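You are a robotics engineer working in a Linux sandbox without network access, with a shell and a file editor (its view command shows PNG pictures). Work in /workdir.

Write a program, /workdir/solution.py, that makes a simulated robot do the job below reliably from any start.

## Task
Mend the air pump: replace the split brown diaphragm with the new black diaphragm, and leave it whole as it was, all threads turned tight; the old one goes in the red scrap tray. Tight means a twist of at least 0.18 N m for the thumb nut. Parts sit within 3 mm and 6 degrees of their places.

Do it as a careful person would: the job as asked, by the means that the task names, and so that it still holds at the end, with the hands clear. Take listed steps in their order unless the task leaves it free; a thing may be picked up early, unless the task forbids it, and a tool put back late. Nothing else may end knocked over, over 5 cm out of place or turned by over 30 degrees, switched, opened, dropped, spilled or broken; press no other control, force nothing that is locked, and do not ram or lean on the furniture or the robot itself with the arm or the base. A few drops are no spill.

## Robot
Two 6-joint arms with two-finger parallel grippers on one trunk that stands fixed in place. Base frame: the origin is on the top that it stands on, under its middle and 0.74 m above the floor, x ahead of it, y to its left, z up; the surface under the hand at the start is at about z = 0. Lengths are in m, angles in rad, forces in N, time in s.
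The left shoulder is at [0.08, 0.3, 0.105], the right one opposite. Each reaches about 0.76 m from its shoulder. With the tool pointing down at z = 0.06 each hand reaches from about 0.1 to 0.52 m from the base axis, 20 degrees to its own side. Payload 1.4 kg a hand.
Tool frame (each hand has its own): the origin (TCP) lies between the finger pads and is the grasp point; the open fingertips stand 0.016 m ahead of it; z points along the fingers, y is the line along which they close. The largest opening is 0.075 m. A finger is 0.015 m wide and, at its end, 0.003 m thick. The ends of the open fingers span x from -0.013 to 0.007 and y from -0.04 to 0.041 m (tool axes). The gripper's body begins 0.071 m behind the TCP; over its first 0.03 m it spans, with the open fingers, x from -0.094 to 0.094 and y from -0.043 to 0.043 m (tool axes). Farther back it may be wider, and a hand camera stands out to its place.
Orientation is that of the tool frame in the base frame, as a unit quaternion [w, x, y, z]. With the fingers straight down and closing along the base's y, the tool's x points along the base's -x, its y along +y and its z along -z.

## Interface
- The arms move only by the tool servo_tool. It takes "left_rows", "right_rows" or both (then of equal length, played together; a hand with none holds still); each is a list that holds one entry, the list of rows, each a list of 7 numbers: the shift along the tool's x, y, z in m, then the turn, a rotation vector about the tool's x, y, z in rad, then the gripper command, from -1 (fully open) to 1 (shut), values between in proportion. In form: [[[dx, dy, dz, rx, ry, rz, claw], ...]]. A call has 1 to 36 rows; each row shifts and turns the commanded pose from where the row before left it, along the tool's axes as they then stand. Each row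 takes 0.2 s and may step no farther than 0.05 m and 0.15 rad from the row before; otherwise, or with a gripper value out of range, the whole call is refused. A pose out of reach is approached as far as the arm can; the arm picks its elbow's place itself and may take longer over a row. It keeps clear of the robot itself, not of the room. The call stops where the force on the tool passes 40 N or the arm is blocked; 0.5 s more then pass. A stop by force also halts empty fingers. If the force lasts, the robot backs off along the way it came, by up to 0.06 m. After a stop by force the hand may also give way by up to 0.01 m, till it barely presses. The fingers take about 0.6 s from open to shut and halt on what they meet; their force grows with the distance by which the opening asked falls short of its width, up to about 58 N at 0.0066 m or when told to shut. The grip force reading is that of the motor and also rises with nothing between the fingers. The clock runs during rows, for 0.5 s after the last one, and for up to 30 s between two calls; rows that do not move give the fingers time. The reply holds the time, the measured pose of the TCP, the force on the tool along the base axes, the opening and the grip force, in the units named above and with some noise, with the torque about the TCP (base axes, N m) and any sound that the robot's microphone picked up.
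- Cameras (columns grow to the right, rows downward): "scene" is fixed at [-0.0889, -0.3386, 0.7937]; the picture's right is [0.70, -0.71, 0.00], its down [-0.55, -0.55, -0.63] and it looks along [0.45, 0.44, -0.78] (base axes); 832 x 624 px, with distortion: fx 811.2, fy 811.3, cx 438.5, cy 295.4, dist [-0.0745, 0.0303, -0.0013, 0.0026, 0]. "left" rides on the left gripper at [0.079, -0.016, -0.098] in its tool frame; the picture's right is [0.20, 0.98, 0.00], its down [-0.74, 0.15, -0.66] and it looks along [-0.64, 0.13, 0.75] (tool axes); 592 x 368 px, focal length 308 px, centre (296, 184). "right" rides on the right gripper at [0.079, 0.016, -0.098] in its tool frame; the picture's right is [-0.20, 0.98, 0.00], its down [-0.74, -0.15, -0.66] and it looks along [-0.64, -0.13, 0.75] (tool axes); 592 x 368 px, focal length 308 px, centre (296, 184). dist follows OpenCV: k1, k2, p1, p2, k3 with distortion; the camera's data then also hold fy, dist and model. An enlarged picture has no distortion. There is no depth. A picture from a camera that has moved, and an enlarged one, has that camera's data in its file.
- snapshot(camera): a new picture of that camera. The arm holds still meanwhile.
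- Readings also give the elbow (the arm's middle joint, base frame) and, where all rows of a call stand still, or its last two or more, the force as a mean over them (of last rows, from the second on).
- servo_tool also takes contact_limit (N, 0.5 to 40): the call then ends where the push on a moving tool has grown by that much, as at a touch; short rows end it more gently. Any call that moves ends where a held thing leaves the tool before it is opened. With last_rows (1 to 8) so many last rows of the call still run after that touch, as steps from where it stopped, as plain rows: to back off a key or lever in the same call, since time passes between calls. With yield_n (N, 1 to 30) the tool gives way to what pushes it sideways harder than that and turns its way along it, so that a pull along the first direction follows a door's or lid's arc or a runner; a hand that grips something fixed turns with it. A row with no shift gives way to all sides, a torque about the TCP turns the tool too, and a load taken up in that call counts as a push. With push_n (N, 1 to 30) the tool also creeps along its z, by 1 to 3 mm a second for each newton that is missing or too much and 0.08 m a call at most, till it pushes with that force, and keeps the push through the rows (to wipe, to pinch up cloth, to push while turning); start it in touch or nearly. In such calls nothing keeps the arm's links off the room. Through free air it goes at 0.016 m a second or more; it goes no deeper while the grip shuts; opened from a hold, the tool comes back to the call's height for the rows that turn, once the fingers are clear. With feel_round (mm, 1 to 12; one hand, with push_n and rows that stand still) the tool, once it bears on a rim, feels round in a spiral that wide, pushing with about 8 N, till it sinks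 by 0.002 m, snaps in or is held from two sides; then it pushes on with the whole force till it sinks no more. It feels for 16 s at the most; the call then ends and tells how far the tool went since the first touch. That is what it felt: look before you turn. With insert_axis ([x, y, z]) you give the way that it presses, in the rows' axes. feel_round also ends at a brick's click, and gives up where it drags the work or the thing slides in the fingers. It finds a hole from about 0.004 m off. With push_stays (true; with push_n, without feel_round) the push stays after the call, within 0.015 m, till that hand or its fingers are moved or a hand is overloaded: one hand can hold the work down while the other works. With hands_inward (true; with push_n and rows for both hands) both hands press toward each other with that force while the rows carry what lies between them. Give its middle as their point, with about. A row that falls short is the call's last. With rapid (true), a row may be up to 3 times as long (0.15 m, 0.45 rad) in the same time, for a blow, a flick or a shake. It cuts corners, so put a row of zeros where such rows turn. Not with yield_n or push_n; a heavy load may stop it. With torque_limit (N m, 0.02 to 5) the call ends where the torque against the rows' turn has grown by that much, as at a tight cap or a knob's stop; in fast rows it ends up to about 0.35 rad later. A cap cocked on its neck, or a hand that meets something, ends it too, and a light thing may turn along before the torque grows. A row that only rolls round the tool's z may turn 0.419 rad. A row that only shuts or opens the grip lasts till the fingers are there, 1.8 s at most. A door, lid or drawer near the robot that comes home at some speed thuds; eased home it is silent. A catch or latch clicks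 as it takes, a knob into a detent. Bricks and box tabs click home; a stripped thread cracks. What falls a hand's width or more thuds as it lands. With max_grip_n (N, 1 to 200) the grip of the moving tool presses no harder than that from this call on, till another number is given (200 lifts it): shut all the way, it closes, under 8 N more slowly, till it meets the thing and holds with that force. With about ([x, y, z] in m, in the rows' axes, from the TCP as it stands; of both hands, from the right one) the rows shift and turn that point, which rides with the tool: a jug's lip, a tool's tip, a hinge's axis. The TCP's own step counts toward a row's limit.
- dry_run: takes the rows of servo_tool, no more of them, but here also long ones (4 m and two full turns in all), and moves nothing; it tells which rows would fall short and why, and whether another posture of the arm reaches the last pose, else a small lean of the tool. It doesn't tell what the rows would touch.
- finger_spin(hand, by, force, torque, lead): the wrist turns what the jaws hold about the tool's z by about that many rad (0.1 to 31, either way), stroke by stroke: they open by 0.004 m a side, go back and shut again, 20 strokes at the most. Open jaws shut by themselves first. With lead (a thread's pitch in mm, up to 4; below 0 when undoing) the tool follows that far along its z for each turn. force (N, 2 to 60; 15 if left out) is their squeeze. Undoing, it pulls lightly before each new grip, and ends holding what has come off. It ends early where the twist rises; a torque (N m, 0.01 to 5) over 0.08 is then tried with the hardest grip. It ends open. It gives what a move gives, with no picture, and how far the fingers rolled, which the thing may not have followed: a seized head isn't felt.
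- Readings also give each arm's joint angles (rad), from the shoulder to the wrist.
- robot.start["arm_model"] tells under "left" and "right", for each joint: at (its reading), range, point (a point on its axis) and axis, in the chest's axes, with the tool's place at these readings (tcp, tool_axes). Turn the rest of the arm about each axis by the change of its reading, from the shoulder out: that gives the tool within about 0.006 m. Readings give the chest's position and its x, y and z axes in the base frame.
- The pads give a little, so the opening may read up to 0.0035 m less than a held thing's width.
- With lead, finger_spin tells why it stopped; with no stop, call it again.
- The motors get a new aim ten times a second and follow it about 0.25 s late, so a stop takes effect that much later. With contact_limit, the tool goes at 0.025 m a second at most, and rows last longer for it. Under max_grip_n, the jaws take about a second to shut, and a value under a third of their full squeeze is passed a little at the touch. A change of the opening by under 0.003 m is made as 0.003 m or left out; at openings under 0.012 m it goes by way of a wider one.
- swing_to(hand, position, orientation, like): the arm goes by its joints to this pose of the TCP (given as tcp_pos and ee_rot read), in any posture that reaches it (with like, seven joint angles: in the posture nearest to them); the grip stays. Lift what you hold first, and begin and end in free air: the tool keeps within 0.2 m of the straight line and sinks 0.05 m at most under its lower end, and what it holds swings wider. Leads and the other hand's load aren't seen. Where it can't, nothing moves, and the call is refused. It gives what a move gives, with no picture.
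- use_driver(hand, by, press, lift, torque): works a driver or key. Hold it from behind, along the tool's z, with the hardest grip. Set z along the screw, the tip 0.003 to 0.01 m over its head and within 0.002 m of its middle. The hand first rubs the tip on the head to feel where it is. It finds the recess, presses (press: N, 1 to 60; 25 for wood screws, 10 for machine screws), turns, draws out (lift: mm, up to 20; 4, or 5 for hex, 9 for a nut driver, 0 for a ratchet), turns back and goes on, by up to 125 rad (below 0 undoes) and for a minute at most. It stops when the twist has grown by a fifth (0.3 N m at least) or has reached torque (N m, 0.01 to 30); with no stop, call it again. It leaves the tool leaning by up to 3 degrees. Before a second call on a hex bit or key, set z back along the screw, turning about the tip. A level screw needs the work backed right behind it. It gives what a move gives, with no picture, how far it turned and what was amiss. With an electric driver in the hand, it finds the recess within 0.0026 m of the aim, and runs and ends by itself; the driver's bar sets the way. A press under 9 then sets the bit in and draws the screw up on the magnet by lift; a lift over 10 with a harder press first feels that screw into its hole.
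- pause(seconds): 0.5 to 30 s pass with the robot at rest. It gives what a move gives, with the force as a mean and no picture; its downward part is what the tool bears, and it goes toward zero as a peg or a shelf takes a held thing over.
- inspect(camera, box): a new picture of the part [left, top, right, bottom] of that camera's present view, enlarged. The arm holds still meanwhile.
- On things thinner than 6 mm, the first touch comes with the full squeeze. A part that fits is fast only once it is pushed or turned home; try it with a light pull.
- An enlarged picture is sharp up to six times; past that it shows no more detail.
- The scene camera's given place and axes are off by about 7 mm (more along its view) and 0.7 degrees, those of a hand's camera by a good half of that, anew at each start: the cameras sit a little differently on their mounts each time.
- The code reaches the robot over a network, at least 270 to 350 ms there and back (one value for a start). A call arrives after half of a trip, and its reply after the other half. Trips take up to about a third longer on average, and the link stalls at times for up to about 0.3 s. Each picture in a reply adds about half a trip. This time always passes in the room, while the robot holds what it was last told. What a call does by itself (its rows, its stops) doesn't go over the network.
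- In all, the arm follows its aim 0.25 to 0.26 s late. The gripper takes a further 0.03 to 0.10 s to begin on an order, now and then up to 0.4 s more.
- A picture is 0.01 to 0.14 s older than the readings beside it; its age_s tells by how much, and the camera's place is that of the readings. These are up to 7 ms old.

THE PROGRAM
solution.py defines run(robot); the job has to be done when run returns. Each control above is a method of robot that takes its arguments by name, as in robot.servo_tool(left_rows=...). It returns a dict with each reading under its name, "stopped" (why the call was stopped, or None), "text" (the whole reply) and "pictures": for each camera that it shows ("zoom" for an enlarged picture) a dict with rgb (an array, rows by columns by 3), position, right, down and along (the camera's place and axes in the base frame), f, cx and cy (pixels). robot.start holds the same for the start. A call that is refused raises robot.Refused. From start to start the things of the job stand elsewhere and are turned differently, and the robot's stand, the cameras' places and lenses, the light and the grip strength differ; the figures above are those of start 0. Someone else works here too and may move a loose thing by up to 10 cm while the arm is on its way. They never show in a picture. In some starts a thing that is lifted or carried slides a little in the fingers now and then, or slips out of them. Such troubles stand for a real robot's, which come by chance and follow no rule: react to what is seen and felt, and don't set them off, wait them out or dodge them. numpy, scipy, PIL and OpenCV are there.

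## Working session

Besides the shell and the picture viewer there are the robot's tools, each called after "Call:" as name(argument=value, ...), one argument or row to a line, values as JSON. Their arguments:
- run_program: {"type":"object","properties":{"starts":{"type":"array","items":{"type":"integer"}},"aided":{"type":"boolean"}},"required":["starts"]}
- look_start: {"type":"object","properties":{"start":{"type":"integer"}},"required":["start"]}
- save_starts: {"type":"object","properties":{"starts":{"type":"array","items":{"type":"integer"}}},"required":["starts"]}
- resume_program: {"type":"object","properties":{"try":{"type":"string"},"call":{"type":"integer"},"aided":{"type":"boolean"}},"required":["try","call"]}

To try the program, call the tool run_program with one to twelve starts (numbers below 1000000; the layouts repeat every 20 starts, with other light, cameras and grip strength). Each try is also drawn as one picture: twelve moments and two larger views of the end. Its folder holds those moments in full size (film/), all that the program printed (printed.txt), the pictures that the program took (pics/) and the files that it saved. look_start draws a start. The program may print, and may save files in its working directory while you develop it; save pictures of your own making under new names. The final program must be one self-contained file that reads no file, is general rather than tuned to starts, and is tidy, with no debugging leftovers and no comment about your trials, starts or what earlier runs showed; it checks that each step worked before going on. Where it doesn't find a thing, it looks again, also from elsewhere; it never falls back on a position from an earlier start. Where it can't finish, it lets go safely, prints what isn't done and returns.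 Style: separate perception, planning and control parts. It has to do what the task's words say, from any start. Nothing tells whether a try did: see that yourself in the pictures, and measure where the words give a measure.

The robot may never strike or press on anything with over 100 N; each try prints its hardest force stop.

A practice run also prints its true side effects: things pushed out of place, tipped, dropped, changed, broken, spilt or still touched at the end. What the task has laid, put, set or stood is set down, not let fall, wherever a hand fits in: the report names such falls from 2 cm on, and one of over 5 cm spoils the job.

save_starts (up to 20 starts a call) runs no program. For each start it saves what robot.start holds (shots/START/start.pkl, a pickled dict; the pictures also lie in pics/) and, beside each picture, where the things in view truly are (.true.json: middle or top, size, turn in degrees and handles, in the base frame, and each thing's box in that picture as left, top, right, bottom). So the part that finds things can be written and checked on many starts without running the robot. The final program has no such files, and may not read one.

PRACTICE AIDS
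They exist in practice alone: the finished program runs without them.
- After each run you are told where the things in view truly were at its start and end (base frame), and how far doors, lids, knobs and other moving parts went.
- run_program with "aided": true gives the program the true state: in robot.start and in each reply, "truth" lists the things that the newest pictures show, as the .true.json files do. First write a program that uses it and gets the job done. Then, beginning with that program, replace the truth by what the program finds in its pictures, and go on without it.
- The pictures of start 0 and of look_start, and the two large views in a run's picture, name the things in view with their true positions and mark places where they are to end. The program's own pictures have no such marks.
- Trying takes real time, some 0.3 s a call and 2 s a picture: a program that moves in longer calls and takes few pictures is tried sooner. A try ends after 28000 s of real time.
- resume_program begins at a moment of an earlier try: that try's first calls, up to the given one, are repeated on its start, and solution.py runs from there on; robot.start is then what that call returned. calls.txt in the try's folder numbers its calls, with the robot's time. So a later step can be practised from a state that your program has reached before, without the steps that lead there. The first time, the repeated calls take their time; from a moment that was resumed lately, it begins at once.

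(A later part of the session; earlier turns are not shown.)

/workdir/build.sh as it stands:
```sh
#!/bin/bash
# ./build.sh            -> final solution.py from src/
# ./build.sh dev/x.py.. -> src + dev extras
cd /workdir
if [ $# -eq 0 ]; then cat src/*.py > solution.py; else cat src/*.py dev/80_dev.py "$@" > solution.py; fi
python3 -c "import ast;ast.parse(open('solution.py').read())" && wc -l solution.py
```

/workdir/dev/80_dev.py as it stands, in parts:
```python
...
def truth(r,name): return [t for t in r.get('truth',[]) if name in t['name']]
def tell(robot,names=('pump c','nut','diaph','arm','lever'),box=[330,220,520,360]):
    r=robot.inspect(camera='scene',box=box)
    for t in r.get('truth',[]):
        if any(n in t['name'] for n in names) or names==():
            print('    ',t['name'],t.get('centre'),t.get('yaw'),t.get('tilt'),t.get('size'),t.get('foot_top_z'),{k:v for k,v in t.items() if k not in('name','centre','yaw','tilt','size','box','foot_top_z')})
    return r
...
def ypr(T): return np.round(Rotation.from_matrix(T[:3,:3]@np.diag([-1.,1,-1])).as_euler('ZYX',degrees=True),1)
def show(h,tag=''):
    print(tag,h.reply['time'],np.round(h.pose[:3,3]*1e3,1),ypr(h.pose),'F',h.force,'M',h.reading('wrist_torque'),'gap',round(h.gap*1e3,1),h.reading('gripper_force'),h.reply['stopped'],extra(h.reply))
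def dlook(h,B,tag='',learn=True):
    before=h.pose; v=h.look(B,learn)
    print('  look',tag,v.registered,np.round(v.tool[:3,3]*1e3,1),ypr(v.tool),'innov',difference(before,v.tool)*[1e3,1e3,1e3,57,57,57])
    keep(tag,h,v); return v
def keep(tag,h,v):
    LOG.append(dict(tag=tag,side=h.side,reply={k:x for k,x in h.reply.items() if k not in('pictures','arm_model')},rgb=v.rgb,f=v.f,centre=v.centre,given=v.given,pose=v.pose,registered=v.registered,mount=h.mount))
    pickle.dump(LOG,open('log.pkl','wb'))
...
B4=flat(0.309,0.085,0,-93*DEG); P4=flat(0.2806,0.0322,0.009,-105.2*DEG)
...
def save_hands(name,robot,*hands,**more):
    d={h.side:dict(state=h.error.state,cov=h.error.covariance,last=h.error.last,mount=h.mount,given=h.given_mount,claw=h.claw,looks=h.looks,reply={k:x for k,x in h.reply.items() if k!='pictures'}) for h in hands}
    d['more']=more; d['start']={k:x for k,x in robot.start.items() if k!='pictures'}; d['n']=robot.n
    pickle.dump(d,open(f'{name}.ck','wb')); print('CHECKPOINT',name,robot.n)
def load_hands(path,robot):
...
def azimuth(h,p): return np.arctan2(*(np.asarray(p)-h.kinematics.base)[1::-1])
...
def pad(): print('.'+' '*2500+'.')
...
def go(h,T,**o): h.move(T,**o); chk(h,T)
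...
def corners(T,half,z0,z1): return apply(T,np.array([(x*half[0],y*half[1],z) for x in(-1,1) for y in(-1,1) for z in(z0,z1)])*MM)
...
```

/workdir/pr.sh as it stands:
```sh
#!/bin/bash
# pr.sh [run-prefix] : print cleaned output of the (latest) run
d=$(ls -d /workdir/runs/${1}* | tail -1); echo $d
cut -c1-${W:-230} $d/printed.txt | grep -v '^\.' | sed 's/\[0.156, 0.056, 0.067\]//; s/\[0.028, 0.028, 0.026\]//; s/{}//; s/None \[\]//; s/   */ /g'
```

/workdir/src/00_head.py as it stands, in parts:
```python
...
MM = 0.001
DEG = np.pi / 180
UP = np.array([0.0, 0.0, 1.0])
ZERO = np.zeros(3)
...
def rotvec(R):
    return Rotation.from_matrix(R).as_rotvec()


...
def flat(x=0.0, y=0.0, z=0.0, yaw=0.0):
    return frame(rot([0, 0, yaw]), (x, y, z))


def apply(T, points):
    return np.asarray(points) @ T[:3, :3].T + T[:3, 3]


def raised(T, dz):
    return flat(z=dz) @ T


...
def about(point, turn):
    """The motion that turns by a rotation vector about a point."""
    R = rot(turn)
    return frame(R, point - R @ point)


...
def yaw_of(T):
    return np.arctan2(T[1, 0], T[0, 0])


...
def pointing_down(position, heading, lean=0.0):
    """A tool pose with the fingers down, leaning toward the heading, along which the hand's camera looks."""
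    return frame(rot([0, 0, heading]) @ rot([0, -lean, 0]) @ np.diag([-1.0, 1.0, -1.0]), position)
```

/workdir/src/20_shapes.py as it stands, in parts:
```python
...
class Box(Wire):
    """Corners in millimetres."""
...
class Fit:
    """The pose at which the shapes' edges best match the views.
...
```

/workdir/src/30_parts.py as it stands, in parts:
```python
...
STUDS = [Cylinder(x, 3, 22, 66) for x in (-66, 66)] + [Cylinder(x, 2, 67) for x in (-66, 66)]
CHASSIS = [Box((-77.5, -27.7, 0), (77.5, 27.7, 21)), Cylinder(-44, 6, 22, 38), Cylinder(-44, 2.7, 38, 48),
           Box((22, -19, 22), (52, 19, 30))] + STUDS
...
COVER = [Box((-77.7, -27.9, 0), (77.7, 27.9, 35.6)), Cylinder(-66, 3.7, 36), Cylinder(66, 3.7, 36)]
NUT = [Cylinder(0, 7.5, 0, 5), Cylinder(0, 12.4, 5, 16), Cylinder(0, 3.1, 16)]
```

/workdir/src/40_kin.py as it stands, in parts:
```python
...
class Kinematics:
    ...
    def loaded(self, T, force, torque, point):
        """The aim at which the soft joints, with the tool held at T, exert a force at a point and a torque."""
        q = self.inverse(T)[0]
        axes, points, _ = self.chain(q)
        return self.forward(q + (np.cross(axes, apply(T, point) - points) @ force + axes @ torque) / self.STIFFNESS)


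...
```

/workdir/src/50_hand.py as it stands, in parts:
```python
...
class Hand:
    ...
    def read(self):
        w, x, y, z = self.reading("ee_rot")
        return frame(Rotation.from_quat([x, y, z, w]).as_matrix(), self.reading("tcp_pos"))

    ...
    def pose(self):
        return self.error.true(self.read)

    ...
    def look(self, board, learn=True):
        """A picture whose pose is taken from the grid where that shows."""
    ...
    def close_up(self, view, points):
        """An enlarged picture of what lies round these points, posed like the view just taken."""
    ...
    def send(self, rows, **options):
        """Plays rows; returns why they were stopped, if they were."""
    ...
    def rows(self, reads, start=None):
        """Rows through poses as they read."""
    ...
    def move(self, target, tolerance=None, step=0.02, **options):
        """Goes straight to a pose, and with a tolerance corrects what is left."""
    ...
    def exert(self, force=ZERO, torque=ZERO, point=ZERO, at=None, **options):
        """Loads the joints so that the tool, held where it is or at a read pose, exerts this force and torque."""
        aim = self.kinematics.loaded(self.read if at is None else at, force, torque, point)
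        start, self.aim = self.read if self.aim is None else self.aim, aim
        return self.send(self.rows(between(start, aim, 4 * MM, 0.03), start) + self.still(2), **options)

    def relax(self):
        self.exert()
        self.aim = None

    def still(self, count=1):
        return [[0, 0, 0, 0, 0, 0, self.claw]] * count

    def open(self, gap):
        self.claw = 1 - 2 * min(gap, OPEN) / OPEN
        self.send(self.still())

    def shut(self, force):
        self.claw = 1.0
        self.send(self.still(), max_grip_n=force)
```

```bash
cd /workdir; W=400 ./pr.sh | grep TRY | sed 's/, (\[0.332, 0.279, 0.017\], 0)//'
```

```text
TRY [-0.2 -0.4 7.6] [-0.6 0.3 -0.4] [ 0.5 0.1 -0. ] [ 2.1 -2.5 1.7] [([0.263, -0.032, 0.081], 0)]
TRY [0.1 0.3 6.6] [ 0. 0.5 -0.1] [0.3 0.1 0. ] [0.5 0.3 1.3] [([0.263, -0.032, 0.081], 0)]
TRY [-0.3 -0.8 5.3] [-0.2 0.2 0.1] [ 0.4 -0.2 0. ] [ 2. -2.7 2.6] [([0.263, -0.032, 0.081], 0)]
TRY [0.2 0.5 6.3] [ 0.1 -0.1 -0.2] [ 0.1 -0. 0.1] [ 0.2 -1.4 1.2] [([0.263, -0.032, 0.081], 0)]
TRY [-0.6 0. 6.4] [0.1 0.5 0.2] [ 0. -0. 0.] [1.6 0.1 0.8] [([0.263, -0.032, 0.081], 0)]
TRY [ 0.4 -0.6 6.4] [ 0.1 0.1 -0.2] [ 0.1 -0.1 0.1] [-1.3 2.3 0.7] [([0.263, -0.032, 0.081], 0)]
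TRY [-0.2 0.9 6. ] [-1.6 1.5 3.1] [-0.7 1.9 3.1] [ 3.5 -3. 6.5] [([0.262, -0.03, 0.084], 0)]
TRY [-1.3 0.2 5.9] [-0.5 -0.2 0.2] [-0.1 -0.2 0.1] [ 2.9 -2.6 2.6] [([0.263, -0.032, 0.081], 0)]
TRY [1.2 0.8 7. ] [1.4 1.3 2.7] [1.1 0.8 3.1] [ 2.8 -2.7 3.9] [([0.264, -0.031, 0.084], 0)]
TRY [-0.5 -0.5 8. ] [-0.4 -0.1 -0.1] [-0.4 -0.2 -0. ] [ 0.9 -1. 3.5] [([0.262, -0.032, 0.081], 0)]
TRY [ 0.6 -0.6 4.7] [ 0.8 -0.8 2.8] [ 1. -1.2 3.1] [ 1.6 -2.2 2.7] [([0.264, -0.033, 0.084], 0)]
TRY [0.4 1.5 6.6] [1.5 2.2 2.9] [0.9 1.2 3.1] [ 2.8 -3.7 7.4] [([0.263, -0.031, 0.084], 0)]
```

```bash
cd /workdir
cat > dev/e17.py <<'E'
def shifts(L,steps):
    R=L.read[:3,:3]; return L.send([[*(R.T@s),0,0,0,L.claw] for s in steps])
def arc(L,centre,a,n,dz):
    P=L.pose; reads=[L.read]+[L.error.read(raised(about(centre,UP*a*u)@P,dz*u)) for u in np.linspace(0,1,n+1)[1:]]
    return [[*(inv(a)@b)[:3,3],*rotvec((inv(a)@b)[:3,:3]),L.claw] for a,b in zip(reads,reads[1:])]
def run(robot):
    robot,(L,R),more=load_hands('/workdir/runs/026_start4/nutheld.ck',robot); B=B4; P=more['P']; grasp=more['grasp']
    seat=flat(.066,0,.064,-yaw_of(P)); pump=CHASSIS[:1]+STUDS+[Box((-77.7,-27.9,22),(77.7,27.9,57.6))]
    def at(dz): return raised(P@seat,dz)@inv(grasp)
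    go(L,at(.016),tolerance=.001); v=dlook(L,B,'hover'); held=v.tool@grasp
    z=L.close_up(v,np.r_[corners(held,(15,15),0,16),corners(P@seat,(8,8),-8,0)]); keep('hz',L,z)
    f=Fit([v,z],NUT,held,[2*MM,.7*MM,2*MM,.01,.05,0]); grasp=inv(v.tool)@f.pose; p=Fit([v,z],pump,P,[1.5*MM,1.5*MM,0,0,0,.01],[(NUT,f.pose)]); P=p.pose
    def off(v): return ((v.tool@grasp)[:3,3]-(P@seat)[:3,3])
    for i in range(8):
        e=-off(v); up=max(e[2]+.007,0)
        shifts(L,[(e*[1,1,0]+UP*up)/2]*2+[UP*(e[2]-up-(.002 if i==0 else 0))/8]*8); v=L.look(B); print('peck',off(v)*1e3,L.force)
        if off(v)[2]<.001: break
    else: return pad()
    stud=apply(P,[.066,0,0]); hd=azimuth(L,stud)+95*DEG; S=95*DEG
    for k in range(15):
        L.send(arc(L,stud,-2*S,12,-.0006),torque_limit=.15,rapid=True); show(L,f'turned {k}'); r=tell(robot,('chassis','nut'))
        if L.reply['stopped'] or L.gap<.02: break
        L.open(.040); L.send(arc(L,stud,2*S,9,0),rapid=True)
        G=pointing_down([*stud[:2],.073+.0195-(k+1)*.00053],hd); L.move(G); L.shut(30); save_hands(f'k{k}',robot,L,R,P=P)
    save_hands('snug',robot,L,R,P=P)
    pad()
E
./build.sh dev/e17.py
```

```text
917 solution.py
```

Call:
resume_program(
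  try="026_start4",
  call=502,
  aided=true,
)

```text
start 4: the program ran to its end; ended at 954 s after 75 calls; force stops 0; side effects: ap nut0 is still touched; picture: runs/029_start4/film.png
truly, at the start (base frame, m): air pump chassis middle [0.281, 0.032, 0.043], turned -105.0 degrees; air pump cover middle [0.281, 0.032, 0.049], turned -105.0 degrees; new black diaphragm middle [0.191, 0.235, 0.022], turned -74.0 degrees; thumb nut middle [0.298, 0.095, 0.075], turned -105.0 degrees; thumb nut middle [0.264, -0.032, 0.075], turned -105.0 degrees; scrap top [0.238, -0.127, 0.013], turned -93.0 degrees; grey project board middle [0.309, 0.085, 0.005], turned -93.0 degrees; red scrap tray middle [0.238, -0.127, 0.02], turned -93.0 degrees; air pump leaflet middle [0.583, 0.093, 0.133], turned -90.0 degrees; orange towel middle [0.389, 0.569, 0.022], its own corners [[0.479, 0.58, 0.003], [0.396, 0.669, 0.003], [0.305, 0.68, 0.022], [0.308, 0.441, 0.005]], 30% lying open; cream laundry basket middle [0.54, -0.635, 0.045], turned 90.0 degrees; teal t-shirt middle [0.544, -0.658, 0.046], its own corners (two of the hem, then the upper outer ends) [[0.662, -0.655, 0.007], [0.533, -0.676, 0.005], [0.63, -0.528, 0.006], [0.622, -0.722, 0.005]], the middle of its top edge [0.428, -0.627, 0.007], 13% lying open
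truly, at the end (base frame, m): air pump chassis middle [0.281, 0.032, 0.043], turned -106.0 degrees; air pump cover middle [0.281, 0.032, 0.049], turned -106.0 degrees; thumb nut middle [0.263, -0.031, 0.075], turned 78.0 degrees; thumb nut middle [0.332, 0.279, 0.017], turned 116.0 degrees; split brown diaphragm middle [0.242, -0.133, 0.026], turned -81.0 degrees; scrap top [0.238, -0.127, 0.013], turned -93.0 degrees; red scrap tray middle [0.238, -0.127, 0.02], turned -93.0 degrees; grey project board middle [0.309, 0.084, 0.005], turned -93.0 degrees; air pump leaflet middle [0.583, 0.093, 0.133], turned -90.0 degrees; folded teal t-shirt middle [0.146, -0.664, 0.009], turned -91.0 degrees; folded teal t-shirt middle [0.129, -0.669, 0.029], turned -89.0 degrees; cream laundry basket middle [0.54, -0.635, 0.045], turned 90.0 degrees; teal t-shirt middle [0.544, -0.658, 0.046], its own corners (two of the hem, then the upper outer ends) [[0.662, -0.655, 0.007], [0.533, -0.676, 0.005], [0.63, -0.528, 0.006], [0.622, -0.722, 0.005]], the middle of its top edge [0.428, -0.627, 0.007], 13% lying open
                                                                                                                                                                                                                                                                                                                                                                                                                                                                                                                                                                                                                                                                                                                                                                                                                                                                                                                                                                                                                                                                                                                                                                                                                                                                                                                                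                                                                                                                                                                                                                                                                                                                                                                                                                                                                                                                                                                                                                                                                                                                                                                                                                                                                                                                                                                                                                                                                                                                                                                                                                                                                  .
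```

```bash
cd /workdir; W=400 ./pr.sh | grep -v 'nut .0.332, 0.279' | grep -v 'chassis .0.281, 0.032, 0.043. -106'
```

```text
/workdir/runs/029_start4
 look hover True [263.1 -30.8 105.6] [36.9 0. -0.1] innov [ 0.17 -0.16 -0.98 -0.09 -0.09 -0.07]
peck [1.44 0.4 2.05] [ 0.7 -1.3 -0.1]
peck [ 0.94 0.51 -0.22] [ 3.2 -2.8 5.1]
turned 0 832.3 [262.4 -31.5 90.9] [-152.6 -0.2 -0.2] F [ 1.9 -4.8 2.1] M [-0.03 -0.04 0.08] gap 24.5 26.1 
 air pump chassis [0.281, 0.032, 0.043] -105.0 0 [0.009, 0.076] 
 thumb nut [0.263, -0.031, 0.08] -104.0 0 [0.026, 0.026, 0.016] [0.072, 0.088] 
CHECKPOINT k0 515
turned 1 843.5 [264.3 -30.7 91.9] [-152.9 0. -0.1] F [ 2.4 -4.3 0.9] M [0.01 0. 0.08] gap 24.8 27.5 
 thumb nut [0.263, -0.031, 0.08] 69.0 0 [0.026, 0.026, 0.016] [0.072, 0.088] 
CHECKPOINT k1 521
turned 2 854.0 [263.7 -30.8 90.6] [-152.9 0.1 0.1] F [-1.5 1.9 -0.1] M [0.11 0.07 0.09] gap 25.1 27.3 
 thumb nut [0.263, -0.031, 0.079] -120.0 0 [0.026, 0.026, 0.016] [0.071, 0.087] 
CHECKPOINT k2 527
turned 3 864.7 [264.6 -30.6 91.3] [-152.9 -0.2 -0.2] F [-0.1 -1.5 0.8] M [-0.09 -0.13 0.1 ] gap 24.8 26.5 
 thumb nut [0.263, -0.031, 0.079] 50.0 0 [0.026, 0.026, 0.016] [0.071, 0.087] 
CHECKPOINT k3 533
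turned 4 875.6 [264.6 -30.3 91. ] [-152.9 -0.3 -0.3] F [ 1.7 -5.4 1.9] M [ 0. -0.1 0.13] gap 24.8 25.6 
 thumb nut [0.264, -0.031, 0.078] -139.0 0 [0.026, 0.026, 0.016] [0.07, 0.086] 
CHECKPOINT k4 539
turned 5 886.5 [261.9 -31.8 88.8] [-152.9 -0.3 0. ] F [-1. 0.4 0.1] M [-0.01 -0.05 0.09] gap 24.8 27.1 
 air pump chassis [0.281, 0.032, 0.043] -105.0 0 [0.009, 0.076] 
 thumb nut [0.264, -0.031, 0.078] 34.0 0 [0.026, 0.026, 0.016] [0.07, 0.086] 
CHECKPOINT k5 545
turned 6 897.8 [262.8 -31.3 89.3] [-152.8 0.1 0.1] F [-2.2 5.7 0.6] M [-0.11 -0.03 0.07] gap 25.1 27.0 
 air pump chassis [0.281, 0.032, 0.043] -105.0 0 [0.009, 0.076] 
 thumb nut [0.264, -0.032, 0.077] -156.0 0 [0.026, 0.026, 0.016] [0.069, 0.085] 
CHECKPOINT k6 551
turned 7 908.8 [262.8 -31.5 88.8] [-152.7 0.4 -0. ] F [ 2.3 -6.2 2.5] M [-0.05 0.18 0.1 ] gap 24.5 27.3 
 air pump chassis [0.281, 0.032, 0.043] -105.0 0 [0.009, 0.076] 
 thumb nut [0.264, -0.032, 0.077] 15.0 0 [0.026, 0.026, 0.016] [0.069, 0.085] 
CHECKPOINT k7 557
turned 8 919.8 [262.4 -31.8 89.5] [-152.8 0. -0.3] F [ 2.5 -5.7 2.1] M [-0.01 -0.18 0.05] gap 24.5 26.0 
 air pump chassis [0.281, 0.032, 0.043] -105.0 0 [0.009, 0.076] 
 thumb nut [0.264, -0.032, 0.076] -171.0 0 [0.026, 0.026, 0.016] [0.068, 0.084] 
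CHECKPOINT k8 563
turned 9 931.0 [263. -31.5 89.3] [-152.8 0.3 -0. ] F [ 2.9 -6.8 2.9] M [0.12 0.08 0.07] gap 25.1 26.6 
 air pump chassis [0.281, 0.032, 0.043] -105.0 0 [0.009, 0.076] 
 thumb nut [0.264, -0.032, 0.076] 1.0 0 [0.026, 0.026, 0.016] [0.068, 0.084] 
CHECKPOINT k9 569
turned 10 942.1 [264.5 -30.3 86.7] [-152.9 -0.3 0.2] F [ 3. -6.6 1.9] M [0.14 0.19 0.09] gap 25.1 26.7 
 thumb nut [0.264, -0.031, 0.075] 171.0 0 [0.026, 0.026, 0.016] [0.067, 0.083] 
CHECKPOINT k10 575
turned 11 953.0 [262.4 -31.3 86.1] [-56.2 -0. -0.1] F [0.1 0.2 0.3] M [-0.01 0.09 -0.07] gap 24.5 27.2 stopped in row 8 (left hand): the torque grew by the amount asked; the commanded pose is now the measured one ['stopped in row 8 (left hand): the torque grew by the amount asked; the commanded pose is now the measured one']
 thumb nut [0.263, -0.031, 0.075] 78.0 0 [0.026, 0.026, 0.016] [0.067, 0.083] 
CHECKPOINT snug 577
```

```bash
cd /workdir
cat > dev/e18.py <<'E'
def run(robot):
    robot,(L,R),more=load_hands('/workdir/runs/029_start4/snug.ck',robot); B=B4; P=more['P']
    L.shut(58); show(L,'hard'); at=L.read
    def state():
        v=L.look(B,False); r=robot.inspect(camera='scene',box=[330,220,520,360]); p=Fit([v],COVER,P@flat(z=.022),[2*MM,2*MM,0,0,0,.03])
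        print('      tool',ypr(v.tool),'pump',round(yaw_of(p.pose)/DEG,2),[(t['centre'],t['yaw']) for t in truth(r,'nut')[:1]+truth(r,'chassis')])
    state()
    for m in(.05,.1,.15,.2,.25,.3,.35,.4,.5,.6):
        L.exert(torque=-UP*m,at=at); show(L,f'M{m}'); state()
    L.relax(); show(L,'relaxed'); state(); at=L.read
    for m in(.1,.2,.3,.4,.5,.6):
        L.exert(torque=UP*m,at=at); show(L,f'U{m}'); state()
    pad()
E
./build.sh dev/e18.py
```

```text
904 solution.py
```

Call:
resume_program(
  try="029_start4",
  call=577,
  aided=true,
)

```text
start 4: the program ran to its end; ended at 1004 s after 54 calls; force stops 0; side effects: ap nut0 is still touched; picture: runs/030_start4/film.png
truly, at the start (base frame, m): air pump chassis middle [0.281, 0.032, 0.043], turned -105.0 degrees; air pump cover middle [0.281, 0.032, 0.049], turned -105.0 degrees; new black diaphragm middle [0.191, 0.235, 0.022], turned -74.0 degrees; thumb nut middle [0.298, 0.095, 0.075], turned -105.0 degrees; thumb nut middle [0.264, -0.032, 0.075], turned -105.0 degrees; scrap top [0.238, -0.127, 0.013], turned -93.0 degrees; grey project board middle [0.309, 0.085, 0.005], turned -93.0 degrees; red scrap tray middle [0.238, -0.127, 0.02], turned -93.0 degrees; air pump leaflet middle [0.583, 0.093, 0.133], turned -90.0 degrees; orange towel middle [0.389, 0.569, 0.022], its own corners [[0.479, 0.58, 0.003], [0.396, 0.669, 0.003], [0.305, 0.68, 0.022], [0.308, 0.441, 0.005]], 30% lying open; cream laundry basket middle [0.54, -0.635, 0.045], turned 90.0 degrees; teal t-shirt middle [0.544, -0.658, 0.046], its own corners (two of the hem, then the upper outer ends) [[0.662, -0.655, 0.007], [0.533, -0.676, 0.005], [0.63, -0.528, 0.006], [0.622, -0.722, 0.005]], the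 middle of its top edge [0.428, -0.627, 0.007], 13% lying open
truly, at the end (base frame, m): air pump chassis middle [0.281, 0.032, 0.043], turned -106.0 degrees; air pump cover middle [0.28, 0.032, 0.049], turned -106.0 degrees; thumb nut middle [0.263, -0.031, 0.075], turned 79.0 degrees; thumb nut middle [0.332, 0.279, 0.017], turned 116.0 degrees; split brown diaphragm middle [0.242, -0.133, 0.026], turned -81.0 degrees; scrap top [0.238, -0.127, 0.013], turned -93.0 degrees; red scrap tray middle [0.238, -0.127, 0.02], turned -93.0 degrees; grey project board middle [0.309, 0.084, 0.005], turned -93.0 degrees; air pump leaflet middle [0.583, 0.093, 0.133], turned -90.0 degrees; folded teal t-shirt middle [0.146, -0.664, 0.009], turned -91.0 degrees; folded teal t-shirt middle [0.129, -0.669, 0.029], turned -89.0 degrees; cream laundry basket middle [0.54, -0.635, 0.045], turned 90.0 degrees; teal t-shirt middle [0.544, -0.658, 0.046], its own corners (two of the hem, then the upper outer ends) [[0.662, -0.655, 0.007], [0.533, -0.676, 0.005], [0.63, -0.528, 0.006], [0.622, -0.722, 0.005]], the middle of its top edge [0.428, -0.627, 0.007], 13% lying open
                                                                                                                                                                                                                                                                                                                                                                                                                                                                                                                                                                                                                                                                                                                                                                                                                                                                                                                                                                                                                                                                                                                                                                                                                                                                  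                                                                                                                                                                                                                                                                                                                                                                                                                                                                                                                                                                                                                                                                                                                                                                                                                                                                                                                                                                                                                                                                                                                                                                                                                                                                                                                                .
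```

```bash
cd /workdir; W=400 ./pr.sh
```

```text
/workdir/runs/030_start4
hard 955.2 [263.2 -30.9 86.1] [-56.2 -0.1 -0.1] F [ 0.4 -1. 0.5] M [ 0.05 -0.02 -0.08] gap 24.2 54.2 
 tool [-56.3 -0. 0. ] pump -105.57 [([0.263, -0.031, 0.075], 78.0), ([0.281, 0.032, 0.043], -106.0)]
M0.05 957.9 [262.9 -31.1 86.1] [-56.2 -0. -0.1] F [ 0.9 -1.7 -0.1] M [ 0.17 -0.11 -0.03] gap 24.2 54.5 
 tool [-56.3 -0. 0. ] pump -105.58 [([0.263, -0.031, 0.075], 78.0), ([0.281, 0.032, 0.043], -106.0)]
M0.1 960.7 [262.9 -31. 86.1] [-56.2 -0. -0.1] F [ 0.3 -0.1 0.6] M [ 0.08 -0.07 -0.01] gap 24.2 54.2 
 tool [-56.3 -0. 0. ] pump -105.57 [([0.263, -0.031, 0.075], 78.0), ([0.281, 0.032, 0.043], -106.0)]
M0.15 963.4 [262.7 -31.2 86.1] [-56.3 -0.1 -0.1] F [-0.3 0.4 0.1] M [ 0.04 -0.04 0.03] gap 24.2 54.1 
 tool [-56.3 -0. 0. ] pump -105.58 [([0.263, -0.031, 0.075], 78.0), ([0.281, 0.032, 0.043], -106.0)]
M0.2 966.2 [262.3 -31.3 86.1] [-56.5 -0. -0.1] F [-1.2 0.3 0.4] M [ 0.03 -0.03 0.03] gap 24.2 54.3 
 tool [-56.3 -0. 0.1] pump -105.58 [([0.263, -0.031, 0.075], 78.0), ([0.281, 0.032, 0.043], -106.0)]
M0.25 969.1 [262.8 -31.1 86. ] [-56.5 -0.1 -0.1] F [ 0.4 -0.4 -0.7] M [ 0. -0.07 0.04] gap 24.2 54.1 
 tool [-56.3 -0. 0.1] pump -105.6 [([0.263, -0.031, 0.075], 78.0), ([0.281, 0.032, 0.043], -106.0)]
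M0.3 971.8 [262.2 -31.6 86.2] [-56.8 -0. -0.1] F [-0.7 2.4 0.6] M [-0.03 -0.12 0.16] gap 24.2 54.1 
 tool [-56.4 -0. 0.1] pump -105.59 [([0.263, -0.031, 0.075], 78.0), ([0.281, 0.032, 0.043], -106.0)]
M0.35 974.7 [262.3 -31.5 86.2] [-56.8 -0.1 -0.1] F [ 0.2 -0.2 -0.3] M [-0.01 -0.11 0.13] gap 24.2 54.6 
 tool [-56.4 0. 0.1] pump -105.6 [([0.263, -0.031, 0.075], 78.0), ([0.281, 0.032, 0.043], -106.0)]
M0.4 977.4 [262.4 -31.5 86.2] [-56.8 -0.1 -0.1] F [-0.6 0.5 -0.1] M [-0.12 -0.11 0.18] gap 24.2 54.4 
 tool [-56.5 -0. 0.1] pump -105.62 [([0.263, -0.031, 0.075], 78.0), ([0.281, 0.032, 0.043], -106.0)]
M0.5 980.2 [262.2 -31.7 86.2] [-57.1 -0.2 -0.1] F [ 1.1 -2.2 0.8] M [ 0.15 -0.04 0.2 ] gap 24.2 54.1 
 tool [-56.8 -0.2 0.1] pump -105.65 [([0.263, -0.031, 0.075], 78.0), ([0.281, 0.032, 0.043], -106.0)]
M0.6 983.0 [262. -31.7 86.2] [-57.5 0. -0.1] F [-1.1 1.7 -0.1] M [-0.02 -0.11 0.17] gap 24.2 54.7 
 tool [-57.2 0. 0.1] pump -105.69 [([0.263, -0.031, 0.075], 78.0), ([0.281, 0.032, 0.043], -106.0)]
relaxed 985.8 [262.2 -31.6 86.3] [-57.3 0.2 -0.1] F [-0.4 1.2 -0.1] M [-0.06 -0.04 -0.05] gap 24.2 54.0 
 tool [-57.2 0.2 0.1] pump -105.7 [([0.263, -0.031, 0.075], 78.0), ([0.281, 0.032, 0.043], -106.0)]
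U0.1 988.4 [262.3 -31.7 86.2] [-57.2 -0.1 -0.1] F [ 1.5 -1.1 1.1] M [ 0.15 0.06 -0.09] gap 24.2 54.5 
 tool [-57.1 0.1 0.1] pump -105.69 [([0.263, -0.031, 0.075], 78.0), ([0.281, 0.032, 0.043], -106.0)]
U0.2 991.3 [262.7 -31.4 86.2] [-56.9 0. 0. ] F [-0.2 1.2 0. ] M [ 0.14 -0.08 -0.14] gap 24.2 54.2 
 tool [-56.9 0.1 0.2] pump -105.69 [([0.263, -0.031, 0.075], 78.0), ([0.281, 0.032, 0.043], -106.0)]
U0.3 994.0 [262.7 -31.4 86.2] [-56.6 0.1 -0.1] F [ 0.9 -0.9 1.6] M [-0.01 0.06 -0.16] gap 24.2 54.3 
 tool [-56.7 0.1 0.2] pump -105.68 [([0.263, -0.031, 0.075], 78.0), ([0.281, 0.032, 0.043], -106.0)]
U0.4 996.9 [262.8 -31.2 86.2] [-56.2 0. -0. ] F [ 2.1 -1.9 1.3] M [ 0.1 0.07 -0.21] gap 24.2 54.1 
 tool [-56.3 0.1 0.3] pump -105.64 [([0.263, -0.031, 0.075], 78.0), ([0.281, 0.032, 0.043], -106.0)]
U0.5 999.8 [262.9 -31.1 86.2] [-55.9 0. -0. ] F [-0.5 0.6 0. ] M [-0.1 0.13 -0.21] gap 24.2 53.5 
 tool [-55.9 0.1 0.3] pump -105.63 [([0.263, -0.031, 0.075], 79.0), ([0.281, 0.032, 0.043], -106.0)]
U0.6 1002.5 [262.9 -31.1 86.3] [-55.1 -0.1 0. ] F [ 1.7 -2.2 0.9] M [ 0. 0.12 -0.22] gap 24.2 54.7 
 tool [-55.2 0.1 0.3] pump -105.59 [([0.263, -0.031, 0.075], 79.0), ([0.281, 0.032, 0.043], -106.0)]
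```

```bash
cd /workdir; cat > dev/e18.py <<'E'
def run(robot):
    robot,(L,R),more=load_hands('/workdir/runs/029_start4/snug.ck',robot); B=B4; P=more['P']
    L.shut(58); show(L,'hard'); at=L.read
    def state():
        v=L.look(B,False); r=robot.inspect(camera='scene',box=[330,220,520,360]); p=Fit([v],COVER,P@flat(z=.022),[2*MM,2*MM,0,0,0,.06])
        print('      tool',ypr(v.tool),'pump',round(yaw_of(p.pose)/DEG,2),[(t['centre'],t['yaw']) for t in truth(r,'nut')[:1]+truth(r,'chassis')]); return yaw_of(p.pose)/DEG
    for m in(.6,.8,1.,1.2,1.4,1.6,1.8,2.,2.3,2.6,3):
        L.exert(torque=-UP*m,at=at); show(L,f'M{m}')
        if state()<-108: break
    L.relax(); show(L,'relaxed'); state(); at=L.read
    for m in(.3,.6,.9,1.2,1.5,1.8,2.1,2.5,3):
        L.exert(torque=UP*m,at=at); show(L,f'U{m}'); state()
    pad()
E
./build.sh dev/e18.py
```

```text
904 solution.py
```

Call:
resume_program(
  try="029_start4",
  call=577,
  aided=true,
)

```text
start 4: the program ran to its end; ended at 1007 s after 55 calls; force stops 0; side effects: ap nut0 is still touched; picture: runs/031_start4/film.png
truly, at the start (base frame, m): air pump chassis middle [0.281, 0.032, 0.043], turned -105.0 degrees; air pump cover middle [0.281, 0.032, 0.049], turned -105.0 degrees; new black diaphragm middle [0.191, 0.235, 0.022], turned -74.0 degrees; thumb nut middle [0.298, 0.095, 0.075], turned -105.0 degrees; thumb nut middle [0.264, -0.032, 0.075], turned -105.0 degrees; scrap top [0.238, -0.127, 0.013], turned -93.0 degrees; grey project board middle [0.309, 0.085, 0.005], turned -93.0 degrees; red scrap tray middle [0.238, -0.127, 0.02], turned -93.0 degrees; air pump leaflet middle [0.583, 0.093, 0.133], turned -90.0 degrees; orange towel middle [0.389, 0.569,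 0.022], its own corners [[0.479, 0.58, 0.003], [0.396, 0.669, 0.003], [0.305, 0.68, 0.022], [0.308, 0.441, 0.005]], 30% lying open; cream laundry basket middle [0.54, -0.635, 0.045], turned 90.0 degrees; teal t-shirt middle [0.544, -0.658, 0.046], its own corners (two of the hem, then the upper outer ends) [[0.662, -0.655, 0.007], [0.533, -0.676, 0.005], [0.63, -0.528, 0.006], [0.622, -0.722, 0.005]], the middle of its top edge [0.428, -0.627, 0.007], 13% lying open
truly, at the end (base frame, m): air pump chassis middle [0.274, 0.037, 0.043], turned -102.0 degrees; air pump cover middle [0.273, 0.037, 0.049], turned -102.0 degrees; thumb nut middle [0.26, -0.028, 0.075], turned 85.0 degrees; thumb nut middle [0.332, 0.279, 0.017], turned 116.0 degrees; split brown diaphragm middle [0.242, -0.133, 0.026], turned -81.0 degrees; scrap top [0.238, -0.127, 0.013], turned -93.0 degrees; red scrap tray middle [0.238, -0.127, 0.02], turned -93.0 degrees; grey project board middle [0.309, 0.084, 0.005], turned -93.0 degrees; air pump leaflet middle [0.583, 0.093, 0.133], turned -90.0 degrees; folded teal t-shirt middle [0.146, -0.664, 0.009], turned -91.0 degrees; folded teal t-shirt middle [0.129, -0.669, 0.029], turned -89.0 degrees; cream laundry basket middle [0.54, -0.635, 0.045], turned 90.0 degrees; teal t-shirt middle [0.544, -0.658, 0.046], its own corners (two of the hem, then the upper outer ends) [[0.662, -0.655, 0.007], [0.533, -0.676, 0.005], [0.63, -0.528, 0.006], [0.622, -0.722, 0.005]], the middle of its top edge [0.428, -0.627, 0.007], 13% lying open
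                                                                                                                                                                                                                                                                                                                                                                                                                                                                                                                                                                                                                                                                                                                                                                                                                                                                                                                                                                                                                                                                                                                                                                                                                                                                                                                                                                                                                                                                                                                                                                                                                                                                                                                                                                                                                                                                                                                                                                                                                                                                                                                                                                                                                                                                                                                                                                                                                                                                                                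                                                                                                  .
```

```bash
cd /workdir; W=400 ./pr.sh
```

```text
/workdir/runs/031_start4
hard 955.2 [263.2 -30.9 86.1] [-56.2 -0.1 -0.1] F [ 0.4 -1. 0.5] M [ 0.05 -0.02 -0.08] gap 24.2 54.2 
M0.6 957.1 [262.1 -31.5 86. ] [-57.1 -0.1 -0.1] F [ 0.1 -1.2 0.4] M [ 0.12 -0.16 0.27] gap 24.2 54.5 
 tool [-56.9 0. 0. ] pump -105.62 [([0.263, -0.031, 0.075], 78.0), ([0.281, 0.032, 0.043], -106.0)]
M0.8 959.8 [261.8 -31.5 86. ] [-58.2 0. -0.1] F [-1.1 0.1 -0.2] M [-0.01 -0.14 0.33] gap 24.2 54.4 
 tool [-57.9 0. -0. ] pump -105.7 [([0.263, -0.031, 0.075], 77.0), ([0.281, 0.032, 0.043], -106.0)]
M1.0 962.6 [262. -31.6 86. ] [-59.4 -0.1 -0.2] F [ 0.8 -2.7 0.7] M [ 0.08 -0.07 0.29] gap 24.2 54.1 
 tool [-59.1 -0. -0. ] pump -105.73 [([0.263, -0.031, 0.075], 76.0), ([0.281, 0.032, 0.043], -106.0)]
M1.2 965.4 [261.5 -31.4 86. ] [-61. 0.1 -0.2] F [-1.3 0.9 0.6] M [-0.01 -0.17 0.27] gap 24.2 54.5 
 tool [-60.6 0.2 0. ] pump -106.41 [([0.262, -0.031, 0.075], 75.0), ([0.281, 0.032, 0.043], -106.0)]
M1.4 968.1 [261.5 -31.4 86.1] [-61.7 -0. -0.2] F [ 0.6 -1.1 1. ] M [ 0.03 -0.14 0.35] gap 24.2 54.1 
 tool [-61.5 0.2 -0.1] pump -106.49 [([0.262, -0.031, 0.075], 74.0), ([0.281, 0.033, 0.043], -107.0)]
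M1.6 970.8 [261.2 -31.3 86. ] [-62.8 0.2 -0.3] F [-1.5 0.1 0.1] M [ 0.09 -0.19 0.41] gap 24.2 54.6 
 tool [-62.5 0.3 -0.1] pump -106.69 [([0.262, -0.031, 0.075], 73.0), ([0.281, 0.033, 0.043], -107.0)]
M1.8 973.5 [259.9 -30.6 86.2] [-64.7 0.4 -0.3] F [-1.1 0.1 0.9] M [ 0.07 -0.15 0.33] gap 24.2 54.2 
 tool [-64.4 0.6 -0.2] pump -108.0 [([0.261, -0.03, 0.075], 71.0), ([0.281, 0.033, 0.043], -108.0)]
M2.0 976.3 [260. -30.2 86.1] [-66.4 0.6 -0. ] F [-1.4 1.7 -0.1] M [-0.09 -0.08 0.25] gap 24.2 54.0 
 tool [-66. 0.7 -0. ] pump -109.2 [([0.261, -0.029, 0.075], 70.0), ([0.283, 0.033, 0.043], -109.0)]
relaxed 979.2 [259.8 -29.7 86.2] [-66.2 0.7 -0.1] F [-0.1 2.6 0.2] M [-0.07 0.03 -0.05] gap 24.2 54.9 
 tool [-66. 0.8 0.1] pump -109.23 [([0.261, -0.029, 0.075], 70.0), ([0.283, 0.033, 0.043], -109.0)]
U0.3 982.2 [260.3 -29.6 86. ] [-65.4 0.7 0. ] F [ 0.2 -0.1 -0.6] M [ 0.05 0. -0.14] gap 24.2 54.5 
 tool [-65.4 0.7 0.2] pump -109.21 [([0.261, -0.029, 0.075], 70.0), ([0.283, 0.033, 0.043], -109.0)]
U0.6 985.0 [260.7 -29.6 86. ] [-64.2 0.6 -0. ] F [ 0.8 -0.1 1.4] M [-0.09 0.16 -0.28] gap 24.2 53.7 
 tool [-64.2 0.6 0.3] pump -109.14 [([0.261, -0.029, 0.075], 71.0), ([0.283, 0.033, 0.043], -109.0)]
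U0.9 987.9 [260.7 -29.3 86. ] [-62.5 0.6 0.1] F [2.3 0.2 0.9] M [ 0.08 0.11 -0.29] gap 24.2 54.7 
 tool [-62.7 0.6 0.3] pump -108.68 [([0.261, -0.029, 0.075], 72.0), ([0.282, 0.033, 0.043], -109.0)]
U1.2 991.0 [260.4 -29.2 86. ] [-60.3 0.6 0.2] F [ 0.5 1.8 -0.1] M [-0.07 0.12 -0.26] gap 24.2 54.5 
 tool [-60.4 0.7 0.4] pump -107.28 [([0.261, -0.029, 0.075], 74.0), ([0.28, 0.034, 0.043], -107.0)]
U1.5 994.0 [259.6 -29.3 86.2] [-58.3 0.9 0.2] F [-0.8 2.1 -0.6] M [-0.04 0.13 -0.16] gap 24.2 54.2 
 tool [-58.3 0.9 0.5] pump -105.72 [([0.26, -0.029, 0.075], 76.0), ([0.278, 0.035, 0.043], -106.0)]
U1.8 997.0 [260.1 -29.2 86.2] [-56.7 0.9 0.2] F [ 1.8 -1.1 -0.3] M [-0.06 0.16 -0.28] gap 24.2 54.0 
 tool [-56.8 0.9 0.5] pump -105.19 [([0.26, -0.029, 0.075], 77.0), ([0.278, 0.035, 0.043], -105.0)]
U2.1 1000.2 [259.9 -28.9 86.2] [-54.4 0.9 0.2] F [0.8 1.2 0. ] M [-0.05 0.09 -0.24] gap 24.2 54.4 
 tool [-54.4 0.9 0.5] pump -108.46 [([0.26, -0.028, 0.075], 80.0), ([0.276, 0.036, 0.043], -104.0)]
U2.5 1003.1 [259.9 -28.3 86. ] [-51.4 1. 0.4] F [ 1.3 -2.1 0.8] M [ 0.02 0.11 -0.25] gap 24.2 54.8 
 tool [-51.4 1. 0.6] pump -108.57 [([0.26, -0.028, 0.075], 82.0), ([0.274, 0.037, 0.043], -102.0)]
U3 1006.0 [259.6 -28.5 86. ] [-48.5 0.9 0.4] F [ 1.9 -2. 1.6] M [-0.01 0.04 -0.27] gap 24.2 54.0 
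 tool [-48.5 1. 0.6] pump -108.27 [([0.26, -0.028, 0.075], 85.0), ([0.274, 0.037, 0.043], -102.0)]
```

```bash
cd /workdir; cat > dev/e18.py <<'E'
def run(robot):
    robot,(L,R),more=load_hands('/workdir/runs/029_start4/snug.ck',robot); B=B4; P=more['P']
    L.shut(58); show(L,'hard'); at=L.read
    def state():
        nonlocal P
        v=L.look(B,False); r=robot.inspect(camera='scene',box=[330,220,520,360]); p=Fit([v],COVER,P@flat(z=.022),[2*MM,2*MM,0,0,0,.06]); P=p.pose@flat(z=-.022)
        print('      tool',ypr(v.tool),'pump',round(yaw_of(p.pose)/DEG,2),[(t['centre'],t['yaw']) for t in truth(r,'nut')[:1]+truth(r,'chassis')]); return yaw_of(p.pose)/DEG
    L.exert(-22*UP,at=at); show(L,'pressed'); state()
    for k in range(24):
        aim=L.kinematics.loaded(about(at[:3,3],-UP*(k+1)*4*DEG)@at,-22*UP,ZERO,ZERO); L.send(L.rows([aim],L.aim)+L.still(2)); L.aim=aim; show(L,f'A{4*k+4}')
        if state()<-112: break
    pad()
E
./build.sh dev/e18.py
```

```text
903 solution.py
```

Call:
resume_program(
  try="029_start4",
  call=577,
  aided=true,
)

```text
start 4: the program ran to its end; ended at 1025 s after 76 calls; force stops 0; side effects: ap cover is still touched; ap nut0 is still touched; picture: runs/032_start4/film.png
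truly, at the start (base frame, m): air pump chassis middle [0.281, 0.032, 0.043], turned -105.0 degrees; air pump cover middle [0.281, 0.032, 0.049], turned -105.0 degrees; new black diaphragm middle [0.191, 0.235, 0.022], turned -74.0 degrees; thumb nut middle [0.298, 0.095, 0.075], turned -105.0 degrees; thumb nut middle [0.264, -0.032, 0.075], turned -105.0 degrees; scrap top [0.238, -0.127, 0.013], turned -93.0 degrees; grey project board middle [0.309, 0.085, 0.005], turned -93.0 degrees; red scrap tray middle [0.238, -0.127, 0.02], turned -93.0 degrees; air pump leaflet middle [0.583, 0.093, 0.133], turned -90.0 degrees; orange towel middle [0.389, 0.569, 0.022], its own corners [[0.479, 0.58, 0.003], [0.396, 0.669, 0.003], [0.305, 0.68, 0.022], [0.308, 0.441, 0.005]], 30% lying open; cream laundry basket middle [0.54, -0.635, 0.045], turned 90.0 degrees; teal t-shirt middle [0.544, -0.658, 0.046], its own corners (two of the hem, then the upper outer ends) [[0.662, -0.655, 0.007], [0.533, -0.676, 0.005], [0.63, -0.528, 0.006], [0.622, -0.722, 0.005]], the middle of its top edge [0.428, -0.627, 0.007], 13% lying open
truly, at the end (base frame, m): air pump chassis middle [0.282, 0.032, 0.042], turned -107.0 degrees; air pump cover middle [0.281, 0.032, 0.049], turned -107.0 degrees; thumb nut middle [0.262, -0.031, 0.075], turned 45.0 degrees; thumb nut middle [0.332, 0.279, 0.017], turned 116.0 degrees; split brown diaphragm middle [0.242, -0.133, 0.026], turned -81.0 degrees; scrap top [0.238, -0.127, 0.013], turned -93.0 degrees; red scrap tray middle [0.238, -0.127, 0.02], turned -93.0 degrees; grey project board middle [0.309, 0.084, 0.005], turned -93.0 degrees; air pump leaflet middle [0.583, 0.093, 0.133], turned -90.0 degrees; folded teal t-shirt middle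 [0.146, -0.664, 0.009], turned -91.0 degrees; folded teal t-shirt middle [0.129, -0.669, 0.029], turned -89.0 degrees; cream laundry basket middle [0.54, -0.635, 0.045], turned 90.0 degrees; teal t-shirt middle [0.544, -0.658, 0.046], its own corners (two of the hem, then the upper outer ends) [[0.662, -0.655, 0.007], [0.533, -0.676, 0.005], [0.63, -0.528, 0.006], [0.622, -0.722, 0.005]], the middle of its top edge [0.428, -0.627, 0.007], 13% lying open
                                                                                                                                                                                                                                                                                                                                                                                                                                                                                                                                                                                                                                                                                                                                                                                                                                                                                                                                                                                                                                                                                                                                                                                                                                                                                                                                                                                                                                                                                                                                                                                                                                                                                                                                                                                                                                                                                                                                                                                                                     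                                                                                                                                                                                                                                                                                                                                                                                                                                                                                                                                                                             .
```

```bash
cd /workdir; W=400 ./pr.sh
```

```text
/workdir/runs/032_start4
hard 955.2 [263.2 -30.9 86.1] [-56.2 -0.1 -0.1] F [ 0.4 -1. 0.5] M [ 0.05 -0.02 -0.08] gap 24.2 54.2 
pressed 959.3 [262.9 -31.9 83.8] [-56.2 -0.1 -0.1] F [-1.8 1.1 20.8] M [-0.05 -0.1 -0.09] gap 24.2 54.3 
 tool [-56.2 -0.2 0. ] pump -105.56 [([0.263, -0.031, 0.075], 78.0), ([0.281, 0.032, 0.042], -106.0)]
A4 962.0 [261.8 -32.7 83.8] [-57.5 -0.1 -0.2] F [-1.1 0.2 20. ] M [ 0.03 -0.13 0.2 ] gap 24.2 54.5 
 tool [-57.2 -0.2 -0.1] pump -105.58 [([0.263, -0.031, 0.075], 78.0), ([0.281, 0.032, 0.042], -106.0)]
A8 964.7 [261.6 -32.9 83.6] [-60.8 -0.3 -0.4] F [-1.2 -0.3 20.3] M [ 0.03 -0.17 0.34] gap 24.2 55.5 
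 tool [-60.5 -0.2 -0.2] pump -105.65 [([0.263, -0.031, 0.075], 76.0), ([0.281, 0.032, 0.042], -106.0)]
A12 967.3 [261.5 -32.9 83.4] [-64.3 -0.2 -0.4] F [-0.5 -0.3 21.2] M [ 0.05 -0.18 0.42] gap 24.2 55.1 
 tool [-64. -0.2 -0.1] pump -105.71 [([0.263, -0.031, 0.075], 73.0), ([0.281, 0.032, 0.042], -106.0)]
A16 970.0 [261.2 -33.1 83.2] [-68. -0.2 -0.4] F [-0.6 1.6 20.4] M [ 0.03 -0.16 0.44] gap 24.2 55.1 
 tool [-67.6 -0.1 -0.2] pump -105.84 [([0.263, -0.031, 0.075], 71.0), ([0.281, 0.032, 0.042], -106.0)]
A20 972.6 [260.8 -33.2 82.5] [-71.7 -0.6 -0.4] F [-0.9 0.7 21. ] M [-0.04 -0.17 0.45] gap 24.5 56.0 
 tool [-71.4 -0.6 -0.1] pump -105.91 [([0.263, -0.031, 0.075], 70.0), ([0.281, 0.032, 0.042], -106.0)]
A24 975.4 [260.6 -33.2 82.5] [-75.5 -0.5 -0.3] F [-1.6 1. 20.2] M [-0.11 -0.24 0.49] gap 24.5 55.8 
 tool [-75.1 -0.4 0. ] pump -105.97 [([0.263, -0.031, 0.075], 68.0), ([0.281, 0.032, 0.042], -106.0)]
A28 978.2 [260.5 -33. 82.5] [-79.5 -0.6 -0.4] F [-1.1 0.7 20.7] M [-0.18 -0.24 0.46] gap 24.8 56.0 
 tool [-79.2 -0.6 -0.1] pump -106.05 [([0.263, -0.031, 0.075], 67.0), ([0.281, 0.032, 0.042], -106.0)]
A32 980.9 [260.3 -33. 82.5] [-84.4 -0.5 -0.2] F [ 0.1 1.1 20.2] M [-0.16 -0.12 0.35] gap 24.8 55.9 
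 tool [-83.9 -0.4 0.2] pump -106.1 [([0.263, -0.031, 0.075], 66.0), ([0.281, 0.032, 0.042], -106.0)]
A36 983.6 [260. -33. 82.5] [-89.1 -0.5 -0.2] F [ 0.8 1.6 20.1] M [-0.14 -0.03 0.29] gap 24.8 56.0 
 tool [-88.6 -0.5 0.3] pump -106.21 [([0.263, -0.031, 0.075], 66.0), ([0.281, 0.032, 0.042], -106.0)]
A40 986.4 [259.9 -32.7 82.6] [-93.9 -0.7 0. ] F [ 0.5 0.2 20.2] M [-0.11 0.18 0.2 ] gap 24.5 55.5 
 tool [-93.5 -0.6 0.4] pump -106.04 [([0.263, -0.031, 0.075], 66.0), ([0.281, 0.032, 0.042], -106.0)]
A44 989.0 [259.7 -33.1 82.6] [-97.2 -0.8 0.1] F [ 1.5 -0.3 21.1] M [-0.1 0.06 0.23] gap 24.2 54.8 
 tool [-96.8 -0.7 0.5] pump -106.26 [([0.263, -0.031, 0.075], 66.0), ([0.281, 0.032, 0.042], -106.0)]
A48 991.9 [259.6 -33.6 82.4] [-100.4 -0.7 0.1] F [ 0.9 -1.3 22.1] M [0.01 0.1 0.37] gap 24.2 54.4 
 tool [-100.1 -0.7 0.5] pump -106.35 [([0.263, -0.031, 0.075], 65.0), ([0.281, 0.032, 0.042], -106.0)]
A52 994.5 [259.5 -33.8 82.4] [-103.6 -1.2 0.2] F [ 0.3 -0.7 22.2] M [-0.19 -0.14 0.46] gap 24.2 55.2 
 tool [-103.2 -1. 0.6] pump -106.42 [([0.263, -0.031, 0.075], 64.0), ([0.281, 0.032, 0.042], -106.0)]
A56 997.2 [259. -34. 82.3] [-107.3 -1.3 0.3] F [ 0.5 -1.1 21.1] M [-0.09 0.18 0.54] gap 24.5 55.8 
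 tool [-106.9 -1.2 0.8] pump -106.51 [([0.263, -0.031, 0.075], 63.0), ([0.281, 0.032, 0.042], -107.0)]
A60 1000.0 [258.5 -34.3 82.3] [-111.9 -1.6 0.3] F [ 0.1 -0.8 20.6] M [-0.11 0.11 0.46] gap 24.5 56.6 
 tool [-111.7 -1.4 0.8] pump -106.62 [([0.263, -0.031, 0.075], 62.0), ([0.282, 0.032, 0.042], -107.0)]
A64 1002.6 [258. -34.7 82.3] [-116.2 -1.6 0.6] F [ 1.6 -2.1 21.9] M [-0.04 0.18 0.4 ] gap 24.8 56.0 
 tool [-115.9 -1.4 1. ] pump -106.74 [([0.263, -0.031, 0.075], 61.0), ([0.282, 0.032, 0.042], -107.0)]
A68 1005.2 [257.3 -35.2 82.2] [-121.3 -1.9 0.8] F [ 0.6 -1.7 21.8] M [0.24 0.46 0.32] gap 24.8 55.7 
 tool [-120.8 -1.5 1.2] pump -106.86 [([0.262, -0.031, 0.075], 60.0), ([0.282, 0.032, 0.043], -107.0)]
A72 1008.0 [256.2 -35.3 82.8] [-125.4 -1.9 0.6] F [ 1.6 -1.1 20.1] M [0.15 0.39 0.25] gap 24.8 55.8 
 tool [-125.1 -1.6 1. ] pump -106.84 [([0.262, -0.031, 0.075], 60.0), ([0.282, 0.032, 0.043], -107.0)]
A76 1010.6 [255.3 -35.5 82.4] [-130.4 -1.6 0.7] F [ 1.9 -2.2 21.6] M [0.25 0.38 0.16] gap 24.2 54.8 
 tool [-130. -1.3 1. ] pump -106.78 [([0.262, -0.031, 0.075], 60.0), ([0.281, 0.032, 0.043], -107.0)]
A80 1013.3 [254.5 -35.9 82.4] [-134.1 -1.8 1.1] F [ 0.6 -1. 21. ] M [-0.01 0.18 0.19] gap 24.2 54.6 
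 tool [-133.8 -1.3 1.4] pump -106.51 [([0.262, -0.031, 0.075], 60.0), ([0.282, 0.032, 0.042], -107.0)]
A84 1016.0 [254.5 -35.4 82. ] [-138.1 -1.6 1.2] F [ 0.6 -0.4 19.8] M [-0.06 0.02 0.17] gap 24.2 54.9 
 tool [-137.9 -1.1 1.4] pump -106.36 [([0.262, -0.031, 0.075], 58.0), ([0.282, 0.032, 0.042], -107.0)]
A88 1018.6 [254.3 -34.5 81.9] [-142.8 -1.4 1.1] F [ 0. -0.4 21.2] M [-0.02 0.06 0.09] gap 24.2 55.0 
 tool [-142.6 -1. 1.4] pump -106.53 [([0.262, -0.031, 0.075], 53.0), ([0.282, 0.032, 0.042], -107.0)]
A92 1021.3 [253.8 -34.2 81.9] [-146.6 -1.4 1.1] F [ 0.7 -0.7 19.7] M [-0.02 0.1 0.09] gap 24.2 55.1 
 tool [-146.4 -0.9 1.4] pump -106.64 [([0.262, -0.031, 0.075], 49.0), ([0.282, 0.032, 0.042], -107.0)]
A96 1023.9 [253.6 -33.6 82. ] [-151. -1.2 1.2] F [ 0.8 -2.3 21.3] M [0.32 0.27 0.11] gap 24.2 55.8 
 tool [-150.7 -1. 1.5] pump -106.84 [([0.262, -0.031, 0.075], 45.0), ([0.282, 0.032, 0.042], -107.0)]
```

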